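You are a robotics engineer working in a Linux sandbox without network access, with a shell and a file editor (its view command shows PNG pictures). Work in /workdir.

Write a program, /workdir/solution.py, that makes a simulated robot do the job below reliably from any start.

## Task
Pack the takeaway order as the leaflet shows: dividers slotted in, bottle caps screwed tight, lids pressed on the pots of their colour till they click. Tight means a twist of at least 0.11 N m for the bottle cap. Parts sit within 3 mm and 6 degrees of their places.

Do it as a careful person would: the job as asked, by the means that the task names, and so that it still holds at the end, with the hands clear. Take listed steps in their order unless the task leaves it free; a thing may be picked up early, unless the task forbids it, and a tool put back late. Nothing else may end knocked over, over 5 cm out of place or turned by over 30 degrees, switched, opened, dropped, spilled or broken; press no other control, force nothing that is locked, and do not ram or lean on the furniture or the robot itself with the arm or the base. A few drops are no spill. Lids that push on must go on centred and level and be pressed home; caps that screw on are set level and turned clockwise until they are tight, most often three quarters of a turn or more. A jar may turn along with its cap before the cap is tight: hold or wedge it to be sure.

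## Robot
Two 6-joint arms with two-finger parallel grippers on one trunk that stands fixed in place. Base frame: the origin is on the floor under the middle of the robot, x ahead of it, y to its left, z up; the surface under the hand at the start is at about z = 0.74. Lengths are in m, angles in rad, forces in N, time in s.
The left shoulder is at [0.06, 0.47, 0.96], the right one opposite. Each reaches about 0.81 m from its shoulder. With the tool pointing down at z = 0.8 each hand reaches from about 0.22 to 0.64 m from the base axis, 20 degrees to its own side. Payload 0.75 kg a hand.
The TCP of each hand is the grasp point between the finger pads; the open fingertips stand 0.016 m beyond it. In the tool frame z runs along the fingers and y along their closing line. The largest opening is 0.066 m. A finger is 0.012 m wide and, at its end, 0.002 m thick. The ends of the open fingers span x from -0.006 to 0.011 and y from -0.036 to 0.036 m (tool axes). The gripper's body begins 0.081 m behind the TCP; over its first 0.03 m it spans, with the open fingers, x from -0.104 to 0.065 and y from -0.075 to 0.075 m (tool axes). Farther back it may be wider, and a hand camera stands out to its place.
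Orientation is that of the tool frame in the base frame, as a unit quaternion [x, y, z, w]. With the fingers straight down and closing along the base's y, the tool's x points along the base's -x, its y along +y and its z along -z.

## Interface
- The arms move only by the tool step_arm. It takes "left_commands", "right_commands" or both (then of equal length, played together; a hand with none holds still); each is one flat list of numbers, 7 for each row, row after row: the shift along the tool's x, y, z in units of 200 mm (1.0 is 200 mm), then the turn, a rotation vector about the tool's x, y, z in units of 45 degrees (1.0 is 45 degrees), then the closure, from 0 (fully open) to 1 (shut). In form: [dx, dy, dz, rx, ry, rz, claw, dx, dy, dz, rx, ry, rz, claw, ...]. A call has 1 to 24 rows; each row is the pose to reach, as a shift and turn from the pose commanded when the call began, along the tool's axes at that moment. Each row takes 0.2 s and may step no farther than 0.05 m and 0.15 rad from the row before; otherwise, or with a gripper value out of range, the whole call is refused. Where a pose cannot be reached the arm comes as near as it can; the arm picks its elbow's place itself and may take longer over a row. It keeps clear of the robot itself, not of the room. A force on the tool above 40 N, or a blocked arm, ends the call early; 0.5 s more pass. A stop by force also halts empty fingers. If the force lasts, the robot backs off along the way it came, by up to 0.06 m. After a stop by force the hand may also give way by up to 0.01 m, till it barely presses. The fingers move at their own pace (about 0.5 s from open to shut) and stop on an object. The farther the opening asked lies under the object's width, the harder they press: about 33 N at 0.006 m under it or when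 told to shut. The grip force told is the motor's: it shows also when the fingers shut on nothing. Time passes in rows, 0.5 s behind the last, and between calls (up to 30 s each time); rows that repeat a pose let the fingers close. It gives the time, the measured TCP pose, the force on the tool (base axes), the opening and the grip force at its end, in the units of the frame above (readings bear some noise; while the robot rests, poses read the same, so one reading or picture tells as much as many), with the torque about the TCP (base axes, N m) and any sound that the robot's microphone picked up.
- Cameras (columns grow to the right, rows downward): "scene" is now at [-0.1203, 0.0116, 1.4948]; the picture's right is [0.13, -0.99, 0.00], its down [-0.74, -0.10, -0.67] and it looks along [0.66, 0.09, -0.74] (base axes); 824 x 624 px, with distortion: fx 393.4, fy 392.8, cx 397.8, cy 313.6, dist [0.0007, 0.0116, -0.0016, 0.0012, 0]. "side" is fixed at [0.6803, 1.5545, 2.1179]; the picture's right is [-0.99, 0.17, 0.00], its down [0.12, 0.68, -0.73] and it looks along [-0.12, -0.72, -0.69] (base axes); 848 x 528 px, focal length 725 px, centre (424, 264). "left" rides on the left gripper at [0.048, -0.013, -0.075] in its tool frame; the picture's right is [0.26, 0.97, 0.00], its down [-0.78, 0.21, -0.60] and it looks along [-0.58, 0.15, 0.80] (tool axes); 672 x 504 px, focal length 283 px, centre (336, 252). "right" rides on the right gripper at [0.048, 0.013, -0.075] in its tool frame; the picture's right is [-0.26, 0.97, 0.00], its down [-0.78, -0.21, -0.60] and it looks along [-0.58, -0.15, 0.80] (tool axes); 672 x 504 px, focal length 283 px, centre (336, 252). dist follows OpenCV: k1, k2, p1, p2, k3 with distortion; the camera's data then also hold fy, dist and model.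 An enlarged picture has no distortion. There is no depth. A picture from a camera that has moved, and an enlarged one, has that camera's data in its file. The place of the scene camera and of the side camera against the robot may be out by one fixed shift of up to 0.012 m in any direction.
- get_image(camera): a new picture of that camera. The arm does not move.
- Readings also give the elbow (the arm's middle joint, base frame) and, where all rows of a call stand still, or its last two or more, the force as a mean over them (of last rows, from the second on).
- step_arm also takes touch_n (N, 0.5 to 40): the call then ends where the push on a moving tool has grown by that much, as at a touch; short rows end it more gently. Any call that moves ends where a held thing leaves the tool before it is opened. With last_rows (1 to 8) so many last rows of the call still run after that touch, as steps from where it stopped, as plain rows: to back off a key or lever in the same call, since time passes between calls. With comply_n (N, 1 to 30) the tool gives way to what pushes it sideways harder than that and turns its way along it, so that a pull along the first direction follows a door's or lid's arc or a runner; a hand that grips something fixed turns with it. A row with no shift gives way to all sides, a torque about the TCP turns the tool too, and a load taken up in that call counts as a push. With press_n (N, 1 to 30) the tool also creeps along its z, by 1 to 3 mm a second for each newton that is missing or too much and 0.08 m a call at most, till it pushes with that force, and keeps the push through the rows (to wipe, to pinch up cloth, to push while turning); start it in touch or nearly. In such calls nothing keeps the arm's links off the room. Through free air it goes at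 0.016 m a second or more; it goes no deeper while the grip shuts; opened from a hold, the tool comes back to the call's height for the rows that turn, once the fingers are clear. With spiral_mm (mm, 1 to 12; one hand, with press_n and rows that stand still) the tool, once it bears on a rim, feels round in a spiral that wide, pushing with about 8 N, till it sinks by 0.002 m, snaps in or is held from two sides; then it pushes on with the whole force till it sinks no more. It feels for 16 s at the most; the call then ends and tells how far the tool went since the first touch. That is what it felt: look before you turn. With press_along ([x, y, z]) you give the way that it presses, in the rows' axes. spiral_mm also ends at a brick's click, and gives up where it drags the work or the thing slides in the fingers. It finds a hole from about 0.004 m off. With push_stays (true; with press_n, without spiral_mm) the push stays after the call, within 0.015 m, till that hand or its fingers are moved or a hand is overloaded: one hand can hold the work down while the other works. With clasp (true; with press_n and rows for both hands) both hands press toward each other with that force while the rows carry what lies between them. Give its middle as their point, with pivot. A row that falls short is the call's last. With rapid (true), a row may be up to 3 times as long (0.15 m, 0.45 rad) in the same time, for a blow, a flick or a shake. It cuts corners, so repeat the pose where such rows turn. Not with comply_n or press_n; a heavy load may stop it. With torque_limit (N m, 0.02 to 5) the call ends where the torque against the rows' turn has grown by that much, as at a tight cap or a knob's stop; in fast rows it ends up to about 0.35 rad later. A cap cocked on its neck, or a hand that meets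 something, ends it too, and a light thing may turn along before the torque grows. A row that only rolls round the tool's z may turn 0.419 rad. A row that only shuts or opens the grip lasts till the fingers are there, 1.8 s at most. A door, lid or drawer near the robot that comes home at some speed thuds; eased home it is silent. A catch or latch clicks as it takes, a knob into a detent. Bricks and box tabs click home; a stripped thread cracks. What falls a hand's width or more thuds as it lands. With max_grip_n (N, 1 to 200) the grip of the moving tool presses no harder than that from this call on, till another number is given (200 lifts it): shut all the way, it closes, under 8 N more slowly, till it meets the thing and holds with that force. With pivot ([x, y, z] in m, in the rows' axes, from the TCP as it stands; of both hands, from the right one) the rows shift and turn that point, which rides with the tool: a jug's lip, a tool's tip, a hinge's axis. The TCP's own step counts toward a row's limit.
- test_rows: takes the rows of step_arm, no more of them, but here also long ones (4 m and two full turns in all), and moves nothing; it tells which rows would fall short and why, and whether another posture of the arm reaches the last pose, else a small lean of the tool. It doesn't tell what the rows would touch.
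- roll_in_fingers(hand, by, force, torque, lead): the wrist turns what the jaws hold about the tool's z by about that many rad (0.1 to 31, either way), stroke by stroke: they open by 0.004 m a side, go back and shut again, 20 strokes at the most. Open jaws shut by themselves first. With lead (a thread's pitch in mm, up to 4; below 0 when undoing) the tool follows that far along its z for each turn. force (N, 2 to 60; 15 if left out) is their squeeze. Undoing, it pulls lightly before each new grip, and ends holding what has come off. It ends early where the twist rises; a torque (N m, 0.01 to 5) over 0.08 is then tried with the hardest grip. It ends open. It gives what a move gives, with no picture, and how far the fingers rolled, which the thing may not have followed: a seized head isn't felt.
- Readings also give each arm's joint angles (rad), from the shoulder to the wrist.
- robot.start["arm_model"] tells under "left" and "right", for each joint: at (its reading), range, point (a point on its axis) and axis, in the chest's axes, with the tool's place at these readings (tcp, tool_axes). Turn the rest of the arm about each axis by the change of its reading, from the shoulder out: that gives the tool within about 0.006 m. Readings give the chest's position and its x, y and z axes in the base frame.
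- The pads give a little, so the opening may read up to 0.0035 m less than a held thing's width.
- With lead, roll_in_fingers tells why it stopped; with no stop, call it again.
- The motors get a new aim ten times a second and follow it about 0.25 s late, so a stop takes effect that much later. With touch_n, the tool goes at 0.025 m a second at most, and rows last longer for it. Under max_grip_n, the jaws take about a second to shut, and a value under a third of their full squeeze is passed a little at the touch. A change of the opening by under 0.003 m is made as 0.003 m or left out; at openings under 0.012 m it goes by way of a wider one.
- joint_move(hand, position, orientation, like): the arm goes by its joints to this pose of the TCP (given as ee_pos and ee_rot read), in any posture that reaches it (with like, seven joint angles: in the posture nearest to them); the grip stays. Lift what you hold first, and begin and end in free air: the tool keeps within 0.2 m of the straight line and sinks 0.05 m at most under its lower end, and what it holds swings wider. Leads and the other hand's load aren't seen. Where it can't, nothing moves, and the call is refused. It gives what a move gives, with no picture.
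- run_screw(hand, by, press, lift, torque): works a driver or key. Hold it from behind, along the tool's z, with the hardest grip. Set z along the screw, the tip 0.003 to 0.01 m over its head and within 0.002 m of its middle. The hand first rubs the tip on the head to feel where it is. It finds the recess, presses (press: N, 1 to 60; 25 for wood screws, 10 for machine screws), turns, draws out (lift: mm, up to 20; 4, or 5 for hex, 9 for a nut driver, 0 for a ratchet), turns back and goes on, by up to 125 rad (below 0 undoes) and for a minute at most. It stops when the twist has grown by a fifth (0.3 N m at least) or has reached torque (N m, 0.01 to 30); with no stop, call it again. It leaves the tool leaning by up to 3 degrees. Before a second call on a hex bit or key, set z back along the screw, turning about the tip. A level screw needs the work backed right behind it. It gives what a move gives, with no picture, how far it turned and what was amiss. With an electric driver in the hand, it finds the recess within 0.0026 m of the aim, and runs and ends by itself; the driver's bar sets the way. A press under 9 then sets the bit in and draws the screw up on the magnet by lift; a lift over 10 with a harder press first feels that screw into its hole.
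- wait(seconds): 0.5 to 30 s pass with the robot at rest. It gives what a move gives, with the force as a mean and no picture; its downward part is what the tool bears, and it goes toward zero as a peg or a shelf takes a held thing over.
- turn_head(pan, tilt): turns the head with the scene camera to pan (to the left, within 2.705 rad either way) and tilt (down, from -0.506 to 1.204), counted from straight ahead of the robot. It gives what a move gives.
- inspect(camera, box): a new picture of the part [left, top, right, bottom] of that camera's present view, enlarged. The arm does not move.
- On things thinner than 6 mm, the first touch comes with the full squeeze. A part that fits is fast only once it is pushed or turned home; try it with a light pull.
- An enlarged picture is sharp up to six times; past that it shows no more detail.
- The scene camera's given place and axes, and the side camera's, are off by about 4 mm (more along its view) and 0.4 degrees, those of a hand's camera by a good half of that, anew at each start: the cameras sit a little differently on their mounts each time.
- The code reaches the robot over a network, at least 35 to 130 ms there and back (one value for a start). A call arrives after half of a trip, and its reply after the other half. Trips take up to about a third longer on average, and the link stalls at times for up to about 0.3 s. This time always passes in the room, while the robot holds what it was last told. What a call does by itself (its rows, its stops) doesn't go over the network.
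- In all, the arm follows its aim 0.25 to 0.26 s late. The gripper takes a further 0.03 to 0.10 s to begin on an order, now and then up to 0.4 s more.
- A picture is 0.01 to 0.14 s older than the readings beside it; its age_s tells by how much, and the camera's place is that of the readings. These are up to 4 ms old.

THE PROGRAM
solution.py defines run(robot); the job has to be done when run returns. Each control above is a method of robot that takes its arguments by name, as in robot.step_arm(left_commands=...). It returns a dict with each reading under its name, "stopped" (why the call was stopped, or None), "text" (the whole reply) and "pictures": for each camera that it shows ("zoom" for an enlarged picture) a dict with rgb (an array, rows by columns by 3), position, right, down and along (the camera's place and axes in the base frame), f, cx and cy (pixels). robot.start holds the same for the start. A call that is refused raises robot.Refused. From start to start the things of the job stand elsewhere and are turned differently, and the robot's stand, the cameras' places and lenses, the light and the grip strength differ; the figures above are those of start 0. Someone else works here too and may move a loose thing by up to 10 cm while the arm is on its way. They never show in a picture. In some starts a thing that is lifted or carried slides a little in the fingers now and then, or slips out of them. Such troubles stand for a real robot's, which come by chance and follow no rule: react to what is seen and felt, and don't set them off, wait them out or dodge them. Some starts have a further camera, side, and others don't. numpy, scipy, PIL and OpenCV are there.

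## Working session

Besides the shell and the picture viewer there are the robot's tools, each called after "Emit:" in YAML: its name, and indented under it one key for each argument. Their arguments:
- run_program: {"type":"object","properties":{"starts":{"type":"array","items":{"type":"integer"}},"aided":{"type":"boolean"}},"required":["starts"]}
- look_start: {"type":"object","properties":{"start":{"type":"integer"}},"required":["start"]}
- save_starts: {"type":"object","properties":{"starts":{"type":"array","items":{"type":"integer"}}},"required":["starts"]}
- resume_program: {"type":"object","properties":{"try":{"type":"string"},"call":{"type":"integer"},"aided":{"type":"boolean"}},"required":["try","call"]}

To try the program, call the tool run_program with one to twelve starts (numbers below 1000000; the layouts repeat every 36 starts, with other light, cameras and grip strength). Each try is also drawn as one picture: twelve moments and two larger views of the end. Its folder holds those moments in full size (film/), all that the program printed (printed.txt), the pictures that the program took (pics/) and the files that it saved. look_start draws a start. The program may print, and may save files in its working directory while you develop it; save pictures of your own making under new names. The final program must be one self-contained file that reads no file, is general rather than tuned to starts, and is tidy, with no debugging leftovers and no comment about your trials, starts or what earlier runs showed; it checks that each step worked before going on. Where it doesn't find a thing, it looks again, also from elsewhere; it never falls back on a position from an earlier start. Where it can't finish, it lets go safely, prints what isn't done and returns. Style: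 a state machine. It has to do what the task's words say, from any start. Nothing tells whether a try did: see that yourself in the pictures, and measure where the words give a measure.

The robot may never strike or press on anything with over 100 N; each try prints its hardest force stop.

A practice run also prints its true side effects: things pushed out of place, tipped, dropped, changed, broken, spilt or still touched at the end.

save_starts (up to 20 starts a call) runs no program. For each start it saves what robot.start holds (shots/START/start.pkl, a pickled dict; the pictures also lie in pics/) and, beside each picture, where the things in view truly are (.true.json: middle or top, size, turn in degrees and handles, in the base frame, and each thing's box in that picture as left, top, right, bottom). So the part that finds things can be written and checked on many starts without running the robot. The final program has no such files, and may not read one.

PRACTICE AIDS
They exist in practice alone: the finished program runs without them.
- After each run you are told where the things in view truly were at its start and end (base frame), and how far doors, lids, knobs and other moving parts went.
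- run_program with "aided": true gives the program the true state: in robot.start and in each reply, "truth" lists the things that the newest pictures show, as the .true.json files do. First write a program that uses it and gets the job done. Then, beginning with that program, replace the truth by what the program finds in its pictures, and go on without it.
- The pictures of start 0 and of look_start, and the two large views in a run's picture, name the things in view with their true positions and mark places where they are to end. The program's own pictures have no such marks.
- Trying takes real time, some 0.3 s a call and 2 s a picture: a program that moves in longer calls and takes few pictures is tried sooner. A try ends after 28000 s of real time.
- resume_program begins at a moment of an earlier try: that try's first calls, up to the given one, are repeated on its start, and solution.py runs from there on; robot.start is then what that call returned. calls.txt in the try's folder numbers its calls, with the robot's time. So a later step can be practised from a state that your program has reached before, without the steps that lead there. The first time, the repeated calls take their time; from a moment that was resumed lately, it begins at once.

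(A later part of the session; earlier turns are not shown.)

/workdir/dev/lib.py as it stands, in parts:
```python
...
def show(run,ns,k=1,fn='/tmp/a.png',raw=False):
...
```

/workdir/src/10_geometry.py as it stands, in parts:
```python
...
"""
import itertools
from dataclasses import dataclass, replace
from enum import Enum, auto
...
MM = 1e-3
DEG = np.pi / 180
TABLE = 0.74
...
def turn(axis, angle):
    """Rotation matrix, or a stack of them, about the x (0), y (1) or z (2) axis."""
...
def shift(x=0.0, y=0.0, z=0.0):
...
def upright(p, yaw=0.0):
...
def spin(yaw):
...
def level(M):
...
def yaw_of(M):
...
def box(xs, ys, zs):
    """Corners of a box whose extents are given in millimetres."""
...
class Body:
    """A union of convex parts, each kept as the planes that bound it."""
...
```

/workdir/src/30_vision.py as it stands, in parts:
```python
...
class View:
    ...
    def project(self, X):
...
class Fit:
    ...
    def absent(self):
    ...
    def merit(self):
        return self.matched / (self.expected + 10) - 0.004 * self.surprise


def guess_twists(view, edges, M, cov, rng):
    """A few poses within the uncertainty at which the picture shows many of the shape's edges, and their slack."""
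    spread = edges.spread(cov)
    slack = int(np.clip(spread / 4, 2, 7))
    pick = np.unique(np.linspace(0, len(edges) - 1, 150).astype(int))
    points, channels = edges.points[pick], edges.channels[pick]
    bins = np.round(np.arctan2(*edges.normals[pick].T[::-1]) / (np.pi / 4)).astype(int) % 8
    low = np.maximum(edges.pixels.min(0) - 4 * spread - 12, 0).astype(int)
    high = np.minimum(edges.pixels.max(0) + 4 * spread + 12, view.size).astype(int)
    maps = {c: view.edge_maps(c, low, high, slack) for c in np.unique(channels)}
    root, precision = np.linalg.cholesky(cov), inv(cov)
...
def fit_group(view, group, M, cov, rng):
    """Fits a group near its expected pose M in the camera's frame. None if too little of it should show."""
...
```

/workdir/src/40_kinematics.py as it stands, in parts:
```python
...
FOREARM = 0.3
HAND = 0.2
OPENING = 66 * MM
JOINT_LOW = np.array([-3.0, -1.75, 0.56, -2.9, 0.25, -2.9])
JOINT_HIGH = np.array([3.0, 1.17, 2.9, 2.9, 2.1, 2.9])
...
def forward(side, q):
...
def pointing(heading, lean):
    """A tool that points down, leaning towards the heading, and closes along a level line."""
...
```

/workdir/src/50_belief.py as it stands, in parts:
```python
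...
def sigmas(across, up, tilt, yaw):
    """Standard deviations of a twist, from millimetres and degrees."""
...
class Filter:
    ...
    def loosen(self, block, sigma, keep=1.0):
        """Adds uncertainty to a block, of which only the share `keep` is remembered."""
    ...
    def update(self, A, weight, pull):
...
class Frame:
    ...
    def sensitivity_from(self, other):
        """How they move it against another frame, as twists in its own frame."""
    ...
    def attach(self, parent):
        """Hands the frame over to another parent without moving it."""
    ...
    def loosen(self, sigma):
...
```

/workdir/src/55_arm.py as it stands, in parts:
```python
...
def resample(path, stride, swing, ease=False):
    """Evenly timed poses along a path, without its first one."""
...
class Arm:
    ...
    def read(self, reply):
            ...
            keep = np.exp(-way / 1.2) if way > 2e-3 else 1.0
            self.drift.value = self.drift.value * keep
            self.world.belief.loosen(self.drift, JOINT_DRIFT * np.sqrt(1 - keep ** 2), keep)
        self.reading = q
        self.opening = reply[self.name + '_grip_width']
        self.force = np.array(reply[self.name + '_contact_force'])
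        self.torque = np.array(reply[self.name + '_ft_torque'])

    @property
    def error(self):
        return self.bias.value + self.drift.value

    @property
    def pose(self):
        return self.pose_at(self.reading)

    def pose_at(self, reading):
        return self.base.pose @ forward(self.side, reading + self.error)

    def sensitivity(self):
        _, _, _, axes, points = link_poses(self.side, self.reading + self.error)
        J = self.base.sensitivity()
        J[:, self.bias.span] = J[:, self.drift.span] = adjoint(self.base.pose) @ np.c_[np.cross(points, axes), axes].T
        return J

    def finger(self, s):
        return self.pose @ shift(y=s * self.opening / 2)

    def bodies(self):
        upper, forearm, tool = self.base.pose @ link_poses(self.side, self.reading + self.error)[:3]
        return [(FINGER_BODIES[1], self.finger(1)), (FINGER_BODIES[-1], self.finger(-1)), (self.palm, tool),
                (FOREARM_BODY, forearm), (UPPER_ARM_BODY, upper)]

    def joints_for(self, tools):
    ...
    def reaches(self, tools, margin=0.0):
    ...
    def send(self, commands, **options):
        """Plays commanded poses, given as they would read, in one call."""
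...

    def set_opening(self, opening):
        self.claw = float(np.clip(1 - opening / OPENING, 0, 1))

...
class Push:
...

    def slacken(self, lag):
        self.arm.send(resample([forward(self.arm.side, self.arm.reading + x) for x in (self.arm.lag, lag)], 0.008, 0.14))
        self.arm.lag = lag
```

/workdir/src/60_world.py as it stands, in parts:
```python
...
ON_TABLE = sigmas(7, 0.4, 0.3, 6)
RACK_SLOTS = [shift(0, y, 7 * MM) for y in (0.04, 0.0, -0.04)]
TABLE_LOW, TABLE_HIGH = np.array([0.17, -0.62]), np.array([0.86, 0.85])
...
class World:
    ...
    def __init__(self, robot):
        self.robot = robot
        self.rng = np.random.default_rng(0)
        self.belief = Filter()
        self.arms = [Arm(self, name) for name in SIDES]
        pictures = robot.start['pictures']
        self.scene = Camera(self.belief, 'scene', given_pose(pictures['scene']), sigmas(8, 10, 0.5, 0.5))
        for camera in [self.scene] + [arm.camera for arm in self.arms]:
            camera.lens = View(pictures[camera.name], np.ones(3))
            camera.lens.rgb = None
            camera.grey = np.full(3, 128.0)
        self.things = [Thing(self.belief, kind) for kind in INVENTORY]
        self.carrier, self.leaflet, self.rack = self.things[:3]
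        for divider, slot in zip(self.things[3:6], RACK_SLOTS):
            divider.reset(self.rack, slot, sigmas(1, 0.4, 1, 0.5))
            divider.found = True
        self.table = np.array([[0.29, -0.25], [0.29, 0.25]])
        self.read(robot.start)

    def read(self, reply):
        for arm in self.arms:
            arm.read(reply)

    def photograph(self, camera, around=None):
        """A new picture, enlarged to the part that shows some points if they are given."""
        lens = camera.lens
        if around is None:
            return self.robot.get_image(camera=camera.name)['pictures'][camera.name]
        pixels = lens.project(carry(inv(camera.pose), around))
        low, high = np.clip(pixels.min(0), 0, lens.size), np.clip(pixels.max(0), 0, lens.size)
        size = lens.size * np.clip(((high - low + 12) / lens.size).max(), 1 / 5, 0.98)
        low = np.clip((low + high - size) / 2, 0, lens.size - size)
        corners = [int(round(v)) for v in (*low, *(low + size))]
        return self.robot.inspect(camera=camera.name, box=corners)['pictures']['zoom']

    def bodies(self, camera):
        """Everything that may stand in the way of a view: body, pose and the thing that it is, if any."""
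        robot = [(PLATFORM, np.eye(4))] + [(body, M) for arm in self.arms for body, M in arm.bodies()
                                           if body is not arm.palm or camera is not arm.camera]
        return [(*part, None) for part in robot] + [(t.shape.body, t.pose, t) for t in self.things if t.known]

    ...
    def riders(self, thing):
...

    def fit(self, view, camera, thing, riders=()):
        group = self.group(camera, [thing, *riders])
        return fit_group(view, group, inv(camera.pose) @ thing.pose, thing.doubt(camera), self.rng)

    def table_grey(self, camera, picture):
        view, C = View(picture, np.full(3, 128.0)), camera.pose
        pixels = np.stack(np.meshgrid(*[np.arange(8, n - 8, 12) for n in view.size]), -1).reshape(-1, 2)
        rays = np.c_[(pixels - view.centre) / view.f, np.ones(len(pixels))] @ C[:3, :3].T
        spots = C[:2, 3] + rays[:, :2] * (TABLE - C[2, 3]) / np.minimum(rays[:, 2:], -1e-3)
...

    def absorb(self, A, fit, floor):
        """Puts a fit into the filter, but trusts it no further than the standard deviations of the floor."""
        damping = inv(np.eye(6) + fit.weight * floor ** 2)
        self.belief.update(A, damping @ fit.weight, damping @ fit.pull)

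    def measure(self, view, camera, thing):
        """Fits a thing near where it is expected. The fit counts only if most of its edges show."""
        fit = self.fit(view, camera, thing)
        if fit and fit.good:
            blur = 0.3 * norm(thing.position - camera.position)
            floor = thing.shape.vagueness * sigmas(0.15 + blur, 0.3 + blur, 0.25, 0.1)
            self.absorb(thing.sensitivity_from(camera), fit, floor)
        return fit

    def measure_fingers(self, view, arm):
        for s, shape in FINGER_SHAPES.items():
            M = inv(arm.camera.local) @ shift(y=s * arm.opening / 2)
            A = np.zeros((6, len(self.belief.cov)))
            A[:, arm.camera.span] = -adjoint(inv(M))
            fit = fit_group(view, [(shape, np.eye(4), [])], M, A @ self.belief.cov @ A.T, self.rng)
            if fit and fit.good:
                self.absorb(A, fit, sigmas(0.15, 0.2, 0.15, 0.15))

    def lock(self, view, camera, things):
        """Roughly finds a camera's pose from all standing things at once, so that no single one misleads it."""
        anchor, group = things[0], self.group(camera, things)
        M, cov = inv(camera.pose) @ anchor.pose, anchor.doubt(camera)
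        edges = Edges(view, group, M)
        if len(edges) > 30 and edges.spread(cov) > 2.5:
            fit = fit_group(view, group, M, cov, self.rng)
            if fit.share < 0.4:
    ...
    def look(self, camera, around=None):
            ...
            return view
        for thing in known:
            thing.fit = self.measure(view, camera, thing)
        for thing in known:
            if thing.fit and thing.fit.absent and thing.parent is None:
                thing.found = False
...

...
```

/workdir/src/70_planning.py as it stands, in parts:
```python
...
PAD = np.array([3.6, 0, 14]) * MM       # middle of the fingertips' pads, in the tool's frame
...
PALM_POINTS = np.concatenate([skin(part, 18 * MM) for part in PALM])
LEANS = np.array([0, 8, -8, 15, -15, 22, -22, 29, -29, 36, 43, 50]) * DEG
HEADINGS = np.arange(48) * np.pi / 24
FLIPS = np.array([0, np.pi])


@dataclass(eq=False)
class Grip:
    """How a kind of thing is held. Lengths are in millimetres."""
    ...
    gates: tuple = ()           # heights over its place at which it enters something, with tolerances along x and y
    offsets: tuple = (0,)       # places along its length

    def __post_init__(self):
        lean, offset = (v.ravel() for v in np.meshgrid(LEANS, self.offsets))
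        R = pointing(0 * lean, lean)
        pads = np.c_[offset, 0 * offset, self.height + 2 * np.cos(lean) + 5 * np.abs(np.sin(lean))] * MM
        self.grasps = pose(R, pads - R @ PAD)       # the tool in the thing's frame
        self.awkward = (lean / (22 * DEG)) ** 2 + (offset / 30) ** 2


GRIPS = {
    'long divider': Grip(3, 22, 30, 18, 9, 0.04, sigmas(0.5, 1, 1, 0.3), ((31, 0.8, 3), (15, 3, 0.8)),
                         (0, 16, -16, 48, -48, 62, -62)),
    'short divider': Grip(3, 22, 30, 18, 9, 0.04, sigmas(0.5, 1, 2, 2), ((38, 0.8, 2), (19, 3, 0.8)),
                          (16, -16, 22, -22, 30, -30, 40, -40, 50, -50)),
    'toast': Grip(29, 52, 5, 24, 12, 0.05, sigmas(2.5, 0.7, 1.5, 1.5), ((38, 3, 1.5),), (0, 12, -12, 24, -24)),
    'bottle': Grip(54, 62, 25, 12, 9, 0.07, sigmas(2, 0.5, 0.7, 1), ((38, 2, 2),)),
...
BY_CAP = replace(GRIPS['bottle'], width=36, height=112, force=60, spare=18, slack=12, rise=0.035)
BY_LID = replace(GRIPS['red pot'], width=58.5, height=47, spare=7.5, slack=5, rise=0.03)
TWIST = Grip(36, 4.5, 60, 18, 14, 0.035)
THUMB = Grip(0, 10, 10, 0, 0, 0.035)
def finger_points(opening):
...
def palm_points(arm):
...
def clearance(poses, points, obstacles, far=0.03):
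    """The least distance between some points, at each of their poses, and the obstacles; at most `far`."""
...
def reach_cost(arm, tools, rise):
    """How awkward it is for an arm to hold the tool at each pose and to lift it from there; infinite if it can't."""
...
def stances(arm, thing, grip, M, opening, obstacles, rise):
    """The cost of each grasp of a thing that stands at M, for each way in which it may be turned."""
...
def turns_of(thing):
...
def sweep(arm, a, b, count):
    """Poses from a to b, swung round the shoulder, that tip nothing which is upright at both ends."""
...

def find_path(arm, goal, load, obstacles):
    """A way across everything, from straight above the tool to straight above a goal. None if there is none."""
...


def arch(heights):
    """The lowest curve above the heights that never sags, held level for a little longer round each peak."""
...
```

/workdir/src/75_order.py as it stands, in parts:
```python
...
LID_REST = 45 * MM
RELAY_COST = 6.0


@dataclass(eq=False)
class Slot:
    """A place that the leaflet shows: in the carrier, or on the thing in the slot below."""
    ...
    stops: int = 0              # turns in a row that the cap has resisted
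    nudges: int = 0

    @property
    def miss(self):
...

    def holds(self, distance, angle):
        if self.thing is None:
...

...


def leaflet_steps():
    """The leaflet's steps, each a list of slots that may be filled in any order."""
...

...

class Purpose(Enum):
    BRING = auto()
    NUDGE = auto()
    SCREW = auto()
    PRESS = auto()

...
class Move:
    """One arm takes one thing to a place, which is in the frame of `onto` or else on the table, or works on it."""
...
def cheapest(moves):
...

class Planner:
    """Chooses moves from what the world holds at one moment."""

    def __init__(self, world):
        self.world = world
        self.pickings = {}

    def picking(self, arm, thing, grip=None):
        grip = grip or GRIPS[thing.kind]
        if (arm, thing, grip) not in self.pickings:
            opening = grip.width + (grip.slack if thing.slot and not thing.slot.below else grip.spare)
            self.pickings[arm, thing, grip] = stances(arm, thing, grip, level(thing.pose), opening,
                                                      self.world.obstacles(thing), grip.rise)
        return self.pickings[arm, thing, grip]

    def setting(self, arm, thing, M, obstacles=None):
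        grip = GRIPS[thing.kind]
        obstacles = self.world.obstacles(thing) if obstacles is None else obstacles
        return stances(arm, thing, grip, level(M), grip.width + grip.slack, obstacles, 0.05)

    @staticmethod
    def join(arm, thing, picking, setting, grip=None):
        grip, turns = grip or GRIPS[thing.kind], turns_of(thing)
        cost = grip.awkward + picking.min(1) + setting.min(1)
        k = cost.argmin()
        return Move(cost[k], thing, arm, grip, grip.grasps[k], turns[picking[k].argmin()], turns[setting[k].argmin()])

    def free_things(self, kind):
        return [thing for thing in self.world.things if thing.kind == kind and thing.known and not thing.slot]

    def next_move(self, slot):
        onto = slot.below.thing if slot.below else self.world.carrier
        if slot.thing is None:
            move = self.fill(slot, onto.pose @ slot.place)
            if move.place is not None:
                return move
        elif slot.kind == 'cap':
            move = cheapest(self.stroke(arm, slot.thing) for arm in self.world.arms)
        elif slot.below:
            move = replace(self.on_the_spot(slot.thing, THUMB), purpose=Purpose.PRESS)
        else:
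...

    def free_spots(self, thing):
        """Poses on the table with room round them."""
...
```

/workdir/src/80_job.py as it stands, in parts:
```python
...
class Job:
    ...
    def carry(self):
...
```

```bash
cd /workdir; cp -r src /tmp/src_before; python3 - <<'E'
import re
def sub(fn,a,b,count=1):
    s=open(fn).read(); assert a in s,(fn,a); open(fn,'w').write(s.replace(a,b,count))
def between(fn,a,b,new):
    s=open(fn).read(); i=s.index(a); j=s.index(b,i) if b else len(s); open(fn,'w').write(s[:i]+new+s[j:])
# ---- kinematics, arm
sub('src/40_kinematics.py',"HAND = 0.2\n","HAND = 0.2\nREACH = 0.592           # of the wrist's centre from the shoulder\n")
f='src/55_arm.py'
sub(f,"""    def set_opening(self, opening):""","""    def slacken(self, lag):
        \"\"\"Takes the command back to so far from the readings, so that the arm stops pushing.\"\"\"
        self.send(resample([forward(self.side, self.reading + x) for x in (self.lag, lag)], 0.008, 0.14))
        self.lag = lag

    def set_opening(self, opening):""")
between(f,"\n    def slacken(self, lag):\n        self.arm.send",None,"")
# ---- planning
f='src/70_planning.py'
sub(f,"LEANS = np.array([0, 8, -8, 15, -15, 22, -22, 29, -29, 36, 43, 50]) * DEG\n","")
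sub(f,"FLIPS = np.array([0, np.pi])\n","FLIPS = np.array([0, np.pi])\nCRUISE = TABLE + 0.13                   # above the tallest loose thing\n")
between(f,"    offsets: tuple = (0,)","\n\nGRIPS = {",'''    offsets: tuple = (0,)       # places along its length
    leans: tuple = (0, 8, -8, 15, -15, 22, -22, 29, -29, 36, -36, 43, 50, 57)     # degrees, along its length
    tilts: tuple = (0,)         # degrees, across it

    def __post_init__(self):
        lean, tilt, offset = (v.ravel() for v in np.meshgrid(self.leans, self.tilts, self.offsets))
        R = turn(0, tilt * DEG) @ pointing(0 * lean, lean * DEG)
        pads = np.c_[offset, 0 * offset, self.height + 2 * np.cos(lean * DEG) + 5 * np.abs(np.sin(lean * DEG))] * MM
        self.grasps = pose(R, pads - R @ PAD)       # the tool in the thing's frame
        self.awkward = (lean / 22) ** 2 + (tilt / 10) ** 2 + (offset / 30) ** 2

    def only(self, grasp):
        grip = replace(self)
        grip.grasps, grip.awkward = grasp[None], np.zeros(1)
        return grip
''')
sub(f,"TWIST = Grip(","TIPPING = replace(GRIPS['toast'], spare=37, leans=(0, 12, -12, 24, -24), offsets=(0, 16, -16),\n                  tilts=(12, -12, 18, -18, 24, -24, 30, -30, 36, -36, 42, -42))\nTWIST = Grip(")
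between(f,"def find_path(","def arch(",'''def within_reach(arm, tools):
    """The poses, each drawn level towards the shoulder as far as the arm's length asks."""
    wrists = carry(tools, [0, 0, -HAND]) - arm.base.position
    share = np.sqrt(np.maximum(REACH ** 2 - wrists[:, 2] ** 2, 0)) / norm(wrists[:, :2], axis=1)
    return pose(p=wrists * [1, 1, 0] * np.minimum(share - 1, 0)[:, None]) @ tools


def find_path(arm, goal, load, obstacles):
    """A way across everything, from above the tool to above a goal. None if there is none."""
    start = arm.pose
    points = np.concatenate([finger_points(arm.opening)[::2], palm_points(arm), load])
    count = 3 + int(max(norm((goal - start)[:3, 3]) / 0.015, np.abs(arm.joints_for(goal) - arm.reading).max() / 0.06))
    across = sweep(arm, start, goal, count)
    inwards = arm.base.position - across[:, :3, 3]
    inwards = inwards * [1, 1, 0] / norm(inwards[:, :2], axis=1)[:, None]
    along = np.linspace(0, 1, count)
    hump = np.clip(4 * np.minimum(along, 1 - along), 0, 1)
    away = np.min([norm((across - end)[:, :2, 3], axis=1) for end in (start, goal)], 0) > 0.07
    for margin, retreat in itertools.product((0.025, 0.015, 0.008, 0.004), (0.0, 0.04, 0.09, 0.16)):
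        base = pose(p=retreat * hump[:, None] * inwards) @ across
        heights, floor = base[:, 2, 3], np.where(away, CRUISE, TABLE + margin)
        heights = heights + np.maximum(floor - carry(base, points)[..., 2].min(1), 0)
        for _ in range(30):
            path = within_reach(arm, shift(z=arch(heights) - base[:, 2, 3]) @ base)
            low = (clearance(path, points, obstacles) < margin) | (arm.joints_for(path)[:, 4] < JOINT_LOW[4] + 0.03)
            if not low.any():
                break
            heights = np.where(low, path[:, 2, 3] + 0.01, heights)
        if not low.any() and arm.reaches(path).all():
            return path
    return None


''')
# ---- order
f='src/75_order.py'
sub(f,"RELAY_COST = 6.0\n","""RELAY_COST = 6.0
MOST_TRIES = 14                 # moves for one slot
OFFER = upright((0.36, 0, CRUISE + 0.01), np.pi / 2)        # where a divider goes from hand to hand
FAR_SIDE = Body(box((-400, 400), (-400, 0), (-200, 400)))
""")
sub(f,"    nudges: int = 0\n","    nudges: int = 0\n    tries: int = 0\n")
between(f,"    def holds(self","def leaflet_steps",'''    @property
    def done(self):
        """The tolerance leaves a margin for what the cameras can't tell, and less of it after each correction."""
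        if self.thing is None or self.below:
            return self.fast
        distance, angle = self.miss
        return distance < min(2.0 + 0.3 * self.nudges, 2.9) * MM and angle < 4.5 * DEG

    @property
    def due(self):
        return not self.done and self.tries < MOST_TRIES and (self.below is None or self.below.thing is not None)

    def empty(self):
        self.thing.slot = None
        self.thing, self.fast, self.turned, self.stops = None, False, 0.0, 0


''')
sub(f,"    BRING = auto()\n","    BRING = auto()\n    OFFER = auto()\n    TIP = auto()\n")
between(f,"class Planner:","    def free_spots(",'''class Planner:
    """Chooses moves from what the world holds at one moment. With some whim, it doesn't always choose the same."""

    def __init__(self, world, whim=0.0):
        self.world, self.whim = world, whim
        self.holder = next((arm for arm in world.arms if arm.held), None)
        self.holding = self.holder and GRIPS[self.holder.held.kind].only(inv(self.holder.held.local))
        self.pickings = {}

    def grip(self, arm, thing):
        return self.holding if arm is self.holder else GRIPS[thing.kind]

    def picking(self, arm, thing, grip=None):
        grip = grip or self.grip(arm, thing)
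        if (arm, thing, grip) not in self.pickings:
            if thing.carried_by:
                offered = arm is not self.holder and norm(thing.position - OFFER[:3, 3]) < 0.03
                cost = self.meeting(arm, thing, level(thing.pose)) if offered else np.full(
                    (len(grip.grasps), 1), 0 if arm is self.holder else np.inf)
            else:
                opening = grip.width + (grip.slack if thing.slot and not thing.slot.below else grip.spare)
                cost = stances(arm, thing, grip, level(thing.pose), opening, self.world.obstacles(thing), grip.rise)
            self.pickings[arm, thing, grip] = cost + self.whim * self.world.rng.random(cost.shape)
        return self.pickings[arm, thing, grip]

    def setting(self, arm, thing, M, obstacles=None):
        grip = self.grip(arm, thing)
        obstacles = self.world.obstacles(thing) if obstacles is None else obstacles
        return stances(arm, thing, grip, level(M), grip.width + grip.slack, obstacles, 0.05)

    def meeting(self, arm, thing, M):
        """Stances at a thing that both hands hold; each hand keeps to its own side."""
        grip, wall = self.grip(arm, thing), (FAR_SIDE, upright(M[:3, 3], FLIPS[int(arm.side < 0)]))
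        return stances(arm, thing, grip, M, grip.width + grip.spare, [wall], grip.rise)

    def join(self, arm, thing, picking, setting, grip=None):
        grip, turns = grip or self.grip(arm, thing), turns_of(thing)
        cost = grip.awkward + picking.min(1) + setting.min(1)
        k = cost.argmin()
        return Move(cost[k], thing, arm, grip, grip.grasps[k], turns[picking[k].argmin()], turns[setting[k].argmin()])

    def free_things(self, kind):
        things = [self.holder.held] if self.holder else self.world.things
        return [thing for thing in things if thing.kind == kind and thing.known and not thing.slot]

    def next_move(self, slot):
        onto = slot.below.thing if slot.below else self.world.carrier
        if slot.thing is None:
            move = self.fill(slot, onto.pose @ slot.place)
            if move.place is not None:
                return move
        elif slot.kind == 'cap':
            move = cheapest(self.stroke(arm, slot.thing) for arm in self.world.arms)
        elif slot.below:
            move = replace(self.on_the_spot(slot.thing, THUMB), purpose=Purpose.PRESS)
        else:
            closed = any(rider.slot.fast for rider in self.world.riders(slot.thing))
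            grip = GRIPS[slot.kind] if not closed else BY_CAP if slot.kind == 'bottle' else BY_LID
            move = replace(self.on_the_spot(slot.thing, grip), purpose=Purpose.NUDGE)
        if slot.thing and move.thing:
            turned = yaw_of(move.source) - yaw_of(onto.pose @ slot.place)
            move.set_turn = turned if slot.thing.shape.round else np.pi * np.round(turned / np.pi)
        return replace(move, onto=onto, place=slot.place, slot=slot)

    def on_the_spot(self, thing, grip):
        pickings = {arm: self.picking(arm, thing, grip) for arm in self.world.arms}
        return cheapest(self.join(arm, thing, cost, cost, grip) for arm, cost in pickings.items())

    def stroke(self, arm, cap):
        """The grasp from which an arm can turn a cap far clockwise with little effort."""
        cost, count = self.picking(arm, cap, TWIST), len(HEADINGS)
        along = cost[:, (np.arange(count)[:, None] - np.arange(count)) % count]
        steps = np.arange(count)
        effort = np.cumsum(np.where(along < 12, along, np.inf), -1) / (steps + 1) + TWIST.awkward[:, None, None]
        effort = np.where(steps >= 4, 0.5 * effort + count / np.maximum(steps, 1), np.inf)
        k, first, length = np.unravel_index(effort.argmin(), effort.shape)
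        return Move(effort.min(), cap, arm, TWIST, TWIST.grasps[k], HEADINGS[first], purpose=Purpose.SCREW,
                    span=HEADINGS[length])

    def fill(self, slot, M):
        """The best first move towards filling a slot, whose pose is M."""
        things, arms = self.free_things(slot.kind), self.world.arms
        settings = {arm: self.setting(arm, things[0], M) for arm in arms if things}
        best = cheapest(self.join(arm, thing, self.picking(arm, thing), settings[arm]) for arm in arms for thing in things)
        if best.cost > RELAY_COST + 4:
            detour = self.offer if 'divider' in slot.kind else self.relay
            best = cheapest([best] + [detour(thing, settings) for thing in things])
        if np.isinf(best.cost) and slot.kind == 'toast' and not self.holder:
            best = cheapest(replace(self.on_the_spot(thing, TIPPING), purpose=Purpose.TIP, place=thing.pose)
                            for thing in things)
        return best

    def two_legs(self, thing, first, there, second, onwards, setting):
        move = self.join(first, thing, self.picking(first, thing), there)
        return replace(move, cost=RELAY_COST + move.cost + self.join(second, thing, onwards, setting).cost)

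    def offer(self, thing, settings):
        """A move that holds the thing out to the other hand."""
        there = {arm: self.meeting(arm, thing, OFFER) for arm in self.world.arms}
        moves = [self.two_legs(thing, first, there[first], second, there[second], settings[second])
                 for first, second in itertools.permutations(self.world.arms)]
        return replace(cheapest(moves), purpose=Purpose.OFFER, place=OFFER)

    def relay(self, thing, settings):
        """A move to a free spot on the table from which another grasp can take the thing on."""
        arms, spots, fresh = self.world.arms, self.free_spots(thing), Planner(self.world)
        fresh.holder, grip = None, GRIPS[thing.kind]
        settings = {arm: fresh.setting(arm, thing, self.goal) if arm is self.holder else settings[arm] for arm in arms}
        return Move(np.inf)

''')
E
```

```text
(no output)
```

```bash
cd /workdir; cat > /tmp/ed.py <<'E'
def sub(fn,a,b,count=1):
    s=open(fn).read(); assert a in s,(fn,a); open(fn,'w').write(s.replace(a,b,count))
def between(fn,a,b,new):
    s=open(fn).read(); i=s.index(a); j=s.index(b,i) if b else len(s); open(fn,'w').write(s[:i]+new+s[j:])
E
python3 - <<'E'
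exec(open('/tmp/ed.py').read())
f='src/75_order.py'
between(f,"class Planner:","    def free_things(",'''def join(arm, thing, grip, picking, setting):
    """The cheapest move, from the costs of each grasp and turn at its two ends."""
    cost, turns = grip.awkward + picking.min(1) + setting.min(1), turns_of(thing)
    k = cost.argmin()
    return Move(cost[k], thing, arm, grip, grip.grasps[k], turns[picking[k].argmin()], turns[setting[k].argmin()])


def detour(thing, legs, stances_there, place):
    """The first of some moves that meet at a place, with the cost of all. A leg is an arm, a grip and its other end's costs."""
    moves = [join(arm, thing, grip, other, there) for (arm, grip, other), there in zip(legs, stances_there)]
    return replace(moves[0], cost=RELAY_COST + sum(move.cost for move in moves), place=place)


def meeting(arm, thing, grip, M):
    """Stances at a thing that both hands hold; each hand keeps to its own side."""
    wall = FAR_SIDE, upright(M[:3, 3], FLIPS[int(arm.side < 0)])
    return stances(arm, thing, grip, M, grip.width + grip.spare, [wall], grip.rise)


class Planner:
    """Chooses moves from what the world holds at one moment. With some whim, it doesn't always choose the same."""

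    def __init__(self, world, whim=0.0):
        self.world, self.whim = world, whim
        self.holder = next((arm for arm in world.arms if arm.held), None)
        self.holding = self.holder and GRIPS[self.holder.held.kind].only(inv(self.holder.held.local))
        self.picking = functools.cache(self.picking)

    def picking(self, arm, thing, grip):
        if arm is self.holder or self.holder and norm(thing.position - OFFER[:3, 3]) > 0.03:
            return np.full((len(grip.grasps), 1), 0 if arm is self.holder else np.inf)
        if self.holder:
            cost = meeting(arm, thing, grip, level(thing.pose))
        else:
            opening = grip.width + (grip.slack if thing.slot and not thing.slot.below else grip.spare)
            cost = stances(arm, thing, grip, level(thing.pose), opening, self.world.obstacles(thing), grip.rise)
        return cost + self.whim * self.world.rng.random(cost.shape)

    def first_leg(self, arm, thing):
        grip = self.holding if arm is self.holder else GRIPS[thing.kind]
        return arm, grip, self.picking(arm, thing, grip)

    def setting(self, thing, M, arm, grip, obstacles=None):
        obstacles = self.world.obstacles(thing) if obstacles is None else obstacles
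        return stances(arm, thing, grip, level(M), grip.width + grip.slack, obstacles, 0.05)

''')
sub(f,"""        return cheapest(self.join(arm, thing, cost, cost, grip) for arm, cost in pickings.items())""",
"""        return cheapest(join(arm, thing, grip, cost, cost) for arm, cost in pickings.items())""")
between(f,"    def fill(self","    def free_spots(",'''    def fill(self, slot, M):
        """The best first move towards filling a slot, whose pose is M."""
        things = self.free_things(slot.kind)
        setting = functools.cache(lambda arm, grip: self.setting(things[0], M, arm, grip))
        best = cheapest(join(arm, thing, grip, picking, setting(arm, grip)) for thing in things
                        for arm, grip, picking in [self.first_leg(arm, thing) for arm in self.world.arms])
        if things and best.cost > RELAY_COST + 4:
            last_legs = [(arm, GRIPS[slot.kind], setting(arm, GRIPS[slot.kind])) for arm in self.world.arms]
            pass_on = self.offer if 'divider' in slot.kind else self.relay
            best = cheapest([best] + [pass_on(thing, last_legs) for thing in things])
        if np.isinf(best.cost) and slot.kind == 'toast' and not self.holder:
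            best = cheapest(replace(self.on_the_spot(thing, TIPPING), purpose=Purpose.TIP, place=thing.pose)
                            for thing in things)
        return best

    def offer(self, thing, last_legs):
        """A move that holds the thing out to the other hand."""
        ways = zip([self.first_leg(arm, thing) for arm in self.world.arms], last_legs[::-1])
        moves = [detour(thing, legs, [meeting(arm, thing, grip, OFFER) for arm, grip, _ in legs], OFFER) for legs in ways]
        return replace(cheapest(moves), purpose=Purpose.OFFER)

    def relay(self, thing, last_legs=()):
        """A move to a free spot on the table, from which another grasp can take the thing on."""
        first_legs = [self.first_leg(arm, thing) for arm in self.world.arms]
        legs = [min(choice, key=lambda leg: (leg[1].awkward + leg[2].min(1)).min())
                for choice in (first_legs, last_legs) if choice]
        spots, obstacles = self.free_spots(thing), self.world.obstacles(thing)
        turned = spots[:, None, None] @ spin(HEADINGS[::4] if thing.shape.round else FLIPS)[:, None]
        bound = sum((reach_cost(arm, turned @ grip.grasps, 0.05).min(1) + grip.awkward + other.min(1)).min(1)
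                    for arm, grip, other in legs)
        best = Move(np.inf)
        for k in np.argsort(bound)[:20]:
            if bound[k] + RELAY_COST < best.cost:
                there = [stances(arm, thing, grip, spots[k], grip.width + grip.spare, obstacles, grip.rise)
                         for arm, grip, _ in legs]
                best = cheapest([best, detour(thing, legs, there, spots[k])])
        return best

''')
sub('src/10_geometry.py',"import itertools\n","import functools\nimport itertools\n")

# ---- world
f='src/60_world.py'
sub(f,"RACK_SLOTS =","SLIDE = np.array([5, 0.3, 4, 10, 90, 10]) * MM      # of a thing in the fingers\nRACK_SLOTS =")
sub(f,"""        self.read(robot.start)

    def read(self, reply):
""","""        self.sounds = ''
        self.read(robot.start)

    def read(self, reply):
        self.sounds += reply.get('heard', '')
""")
between(f,"    def photograph(","    def bodies(",'''    def photograph(self, camera, around=None):
        """A new picture, enlarged to the part that shows some points if they are given."""
        if around is None:
            reply = self.robot.get_image(camera=camera.name)
        else:
            lens = camera.lens
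            pixels = lens.project(carry(inv(camera.pose), around))
            low, high = np.clip(pixels.min(0), 0, lens.size), np.clip(pixels.max(0), 0, lens.size)
            size = lens.size * np.clip(((high - low + 12) / lens.size).max(), 1 / 5, 0.98)
            low = np.clip((low + high - size) / 2, 0, lens.size - size)
            reply = self.robot.inspect(camera=camera.name, box=[int(round(v)) for v in (*low, *(low + size))])
        self.sounds += reply.get('heard', '')
        return reply['pictures'][camera.name if around is None else 'zoom']

''')
between(f,"    def fit(self, view","    def table_grey(",'''    def fit(self, view, camera, thing, riders=(), jump=np.zeros(6)):
        group = self.group(camera, [thing, *riders])
        return fit_group(view, group, inv(camera.pose) @ thing.pose, thing.doubt(camera) + np.diag(jump ** 2), self.rng)

''')
between(f,"    def absorb(self","    def measure_fingers(",'''    def absorb(self, A, fit, floor):
        self.belief.update(A, *fit.damped(floor))

    def measure(self, view, camera, thing):
        """Fits a thing near where it is expected. The fit counts only if most of its edges show."""
        jump = SLIDE * isinstance(thing.parent, Arm)
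        fit = self.fit(view, camera, thing, jump=jump)
        if fit and fit.good:
            blur = 0.3 * norm(thing.position - camera.position)
            floor = thing.shape.vagueness * sigmas(0.15 + blur, 0.3 + blur, 0.25, 0.1)
            doubt = thing.doubt(camera)
            if fit.evidence(floor, doubt + np.diag(jump ** 2)) > fit.evidence(floor, doubt) + 2:
                thing.loosen(jump)
            self.absorb(thing.sensitivity_from(camera), fit, floor)
        return fit

    def gone(self, thing):
        """Whether the latest picture lacks most edges of a thing and of what rides on it."""
        fits = [t.fit for t in [thing, *self.riders(thing)] if t.fit]
        expected = sum(fit.expected for fit in fits)
        return expected >= 30 and sum(fit.matched for fit in fits) < 0.35 * expected

    def lose(self, thing):
        """Gives a thing up as missing from wherever it was."""
        if isinstance(thing.parent, Arm):
            thing.parent.held = None
        thing.attach(None)
        thing.found = False

''')
sub(f,"""        for thing in known:
            if thing.fit and thing.fit.absent and thing.parent is None:
                thing.found = False
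""","""        for thing in known:
            if thing.parent is None and self.gone(thing):
                self.lose(thing)
""")
f='src/30_vision.py'
between(f,"    @property\n    def absent(self)","    @property\n    def merit","")
sub(f,"""        return self.matched / (self.expected + 10) - 0.004 * self.surprise
""","""        return self.matched / (self.expected + 10) - 0.004 * self.surprise

    def damped(self, floor):
        \"\"\"Weight and pull, if the fit is trusted no further than the standard deviations of the floor.\"\"\"
        damping = inv(np.eye(6) + self.weight * floor ** 2)
        return damping @ self.weight, damping @ self.pull

    def evidence(self, floor, cov):
        \"\"\"The fit's log likelihood under some uncertainty of the expected pose, but for a constant.\"\"\"
        weight, pull = self.damped(floor)
        spread = np.eye(6) + cov @ weight
        return (pull @ np.linalg.solve(spread, cov @ pull) - np.linalg.slogdet(spread)[1]) / 2
""")
E
sed -n 1,22p src/10_geometry.py
```

```text
"""Packs the takeaway order into its carrier, in the order of the leaflet.

Every part has a small geometric model. The edges of these models are fitted to the pictures, and one Kalman
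filter keeps the poses of the parts, the cameras' mounts and the errors of the arms' joints. A planner chooses arm,
grasp and path. A state machine takes each part through find, pick, carry, set, fasten and check.
"""
import functools
import itertools
from dataclasses import dataclass, replace
from enum import Enum, auto

import cv2
import numpy as np
from numpy.linalg import inv, norm
from scipy.spatial import ConvexHull
from scipy.spatial.transform import Rotation

MM = 1e-3
DEG = np.pi / 180
TABLE = 0.74
```

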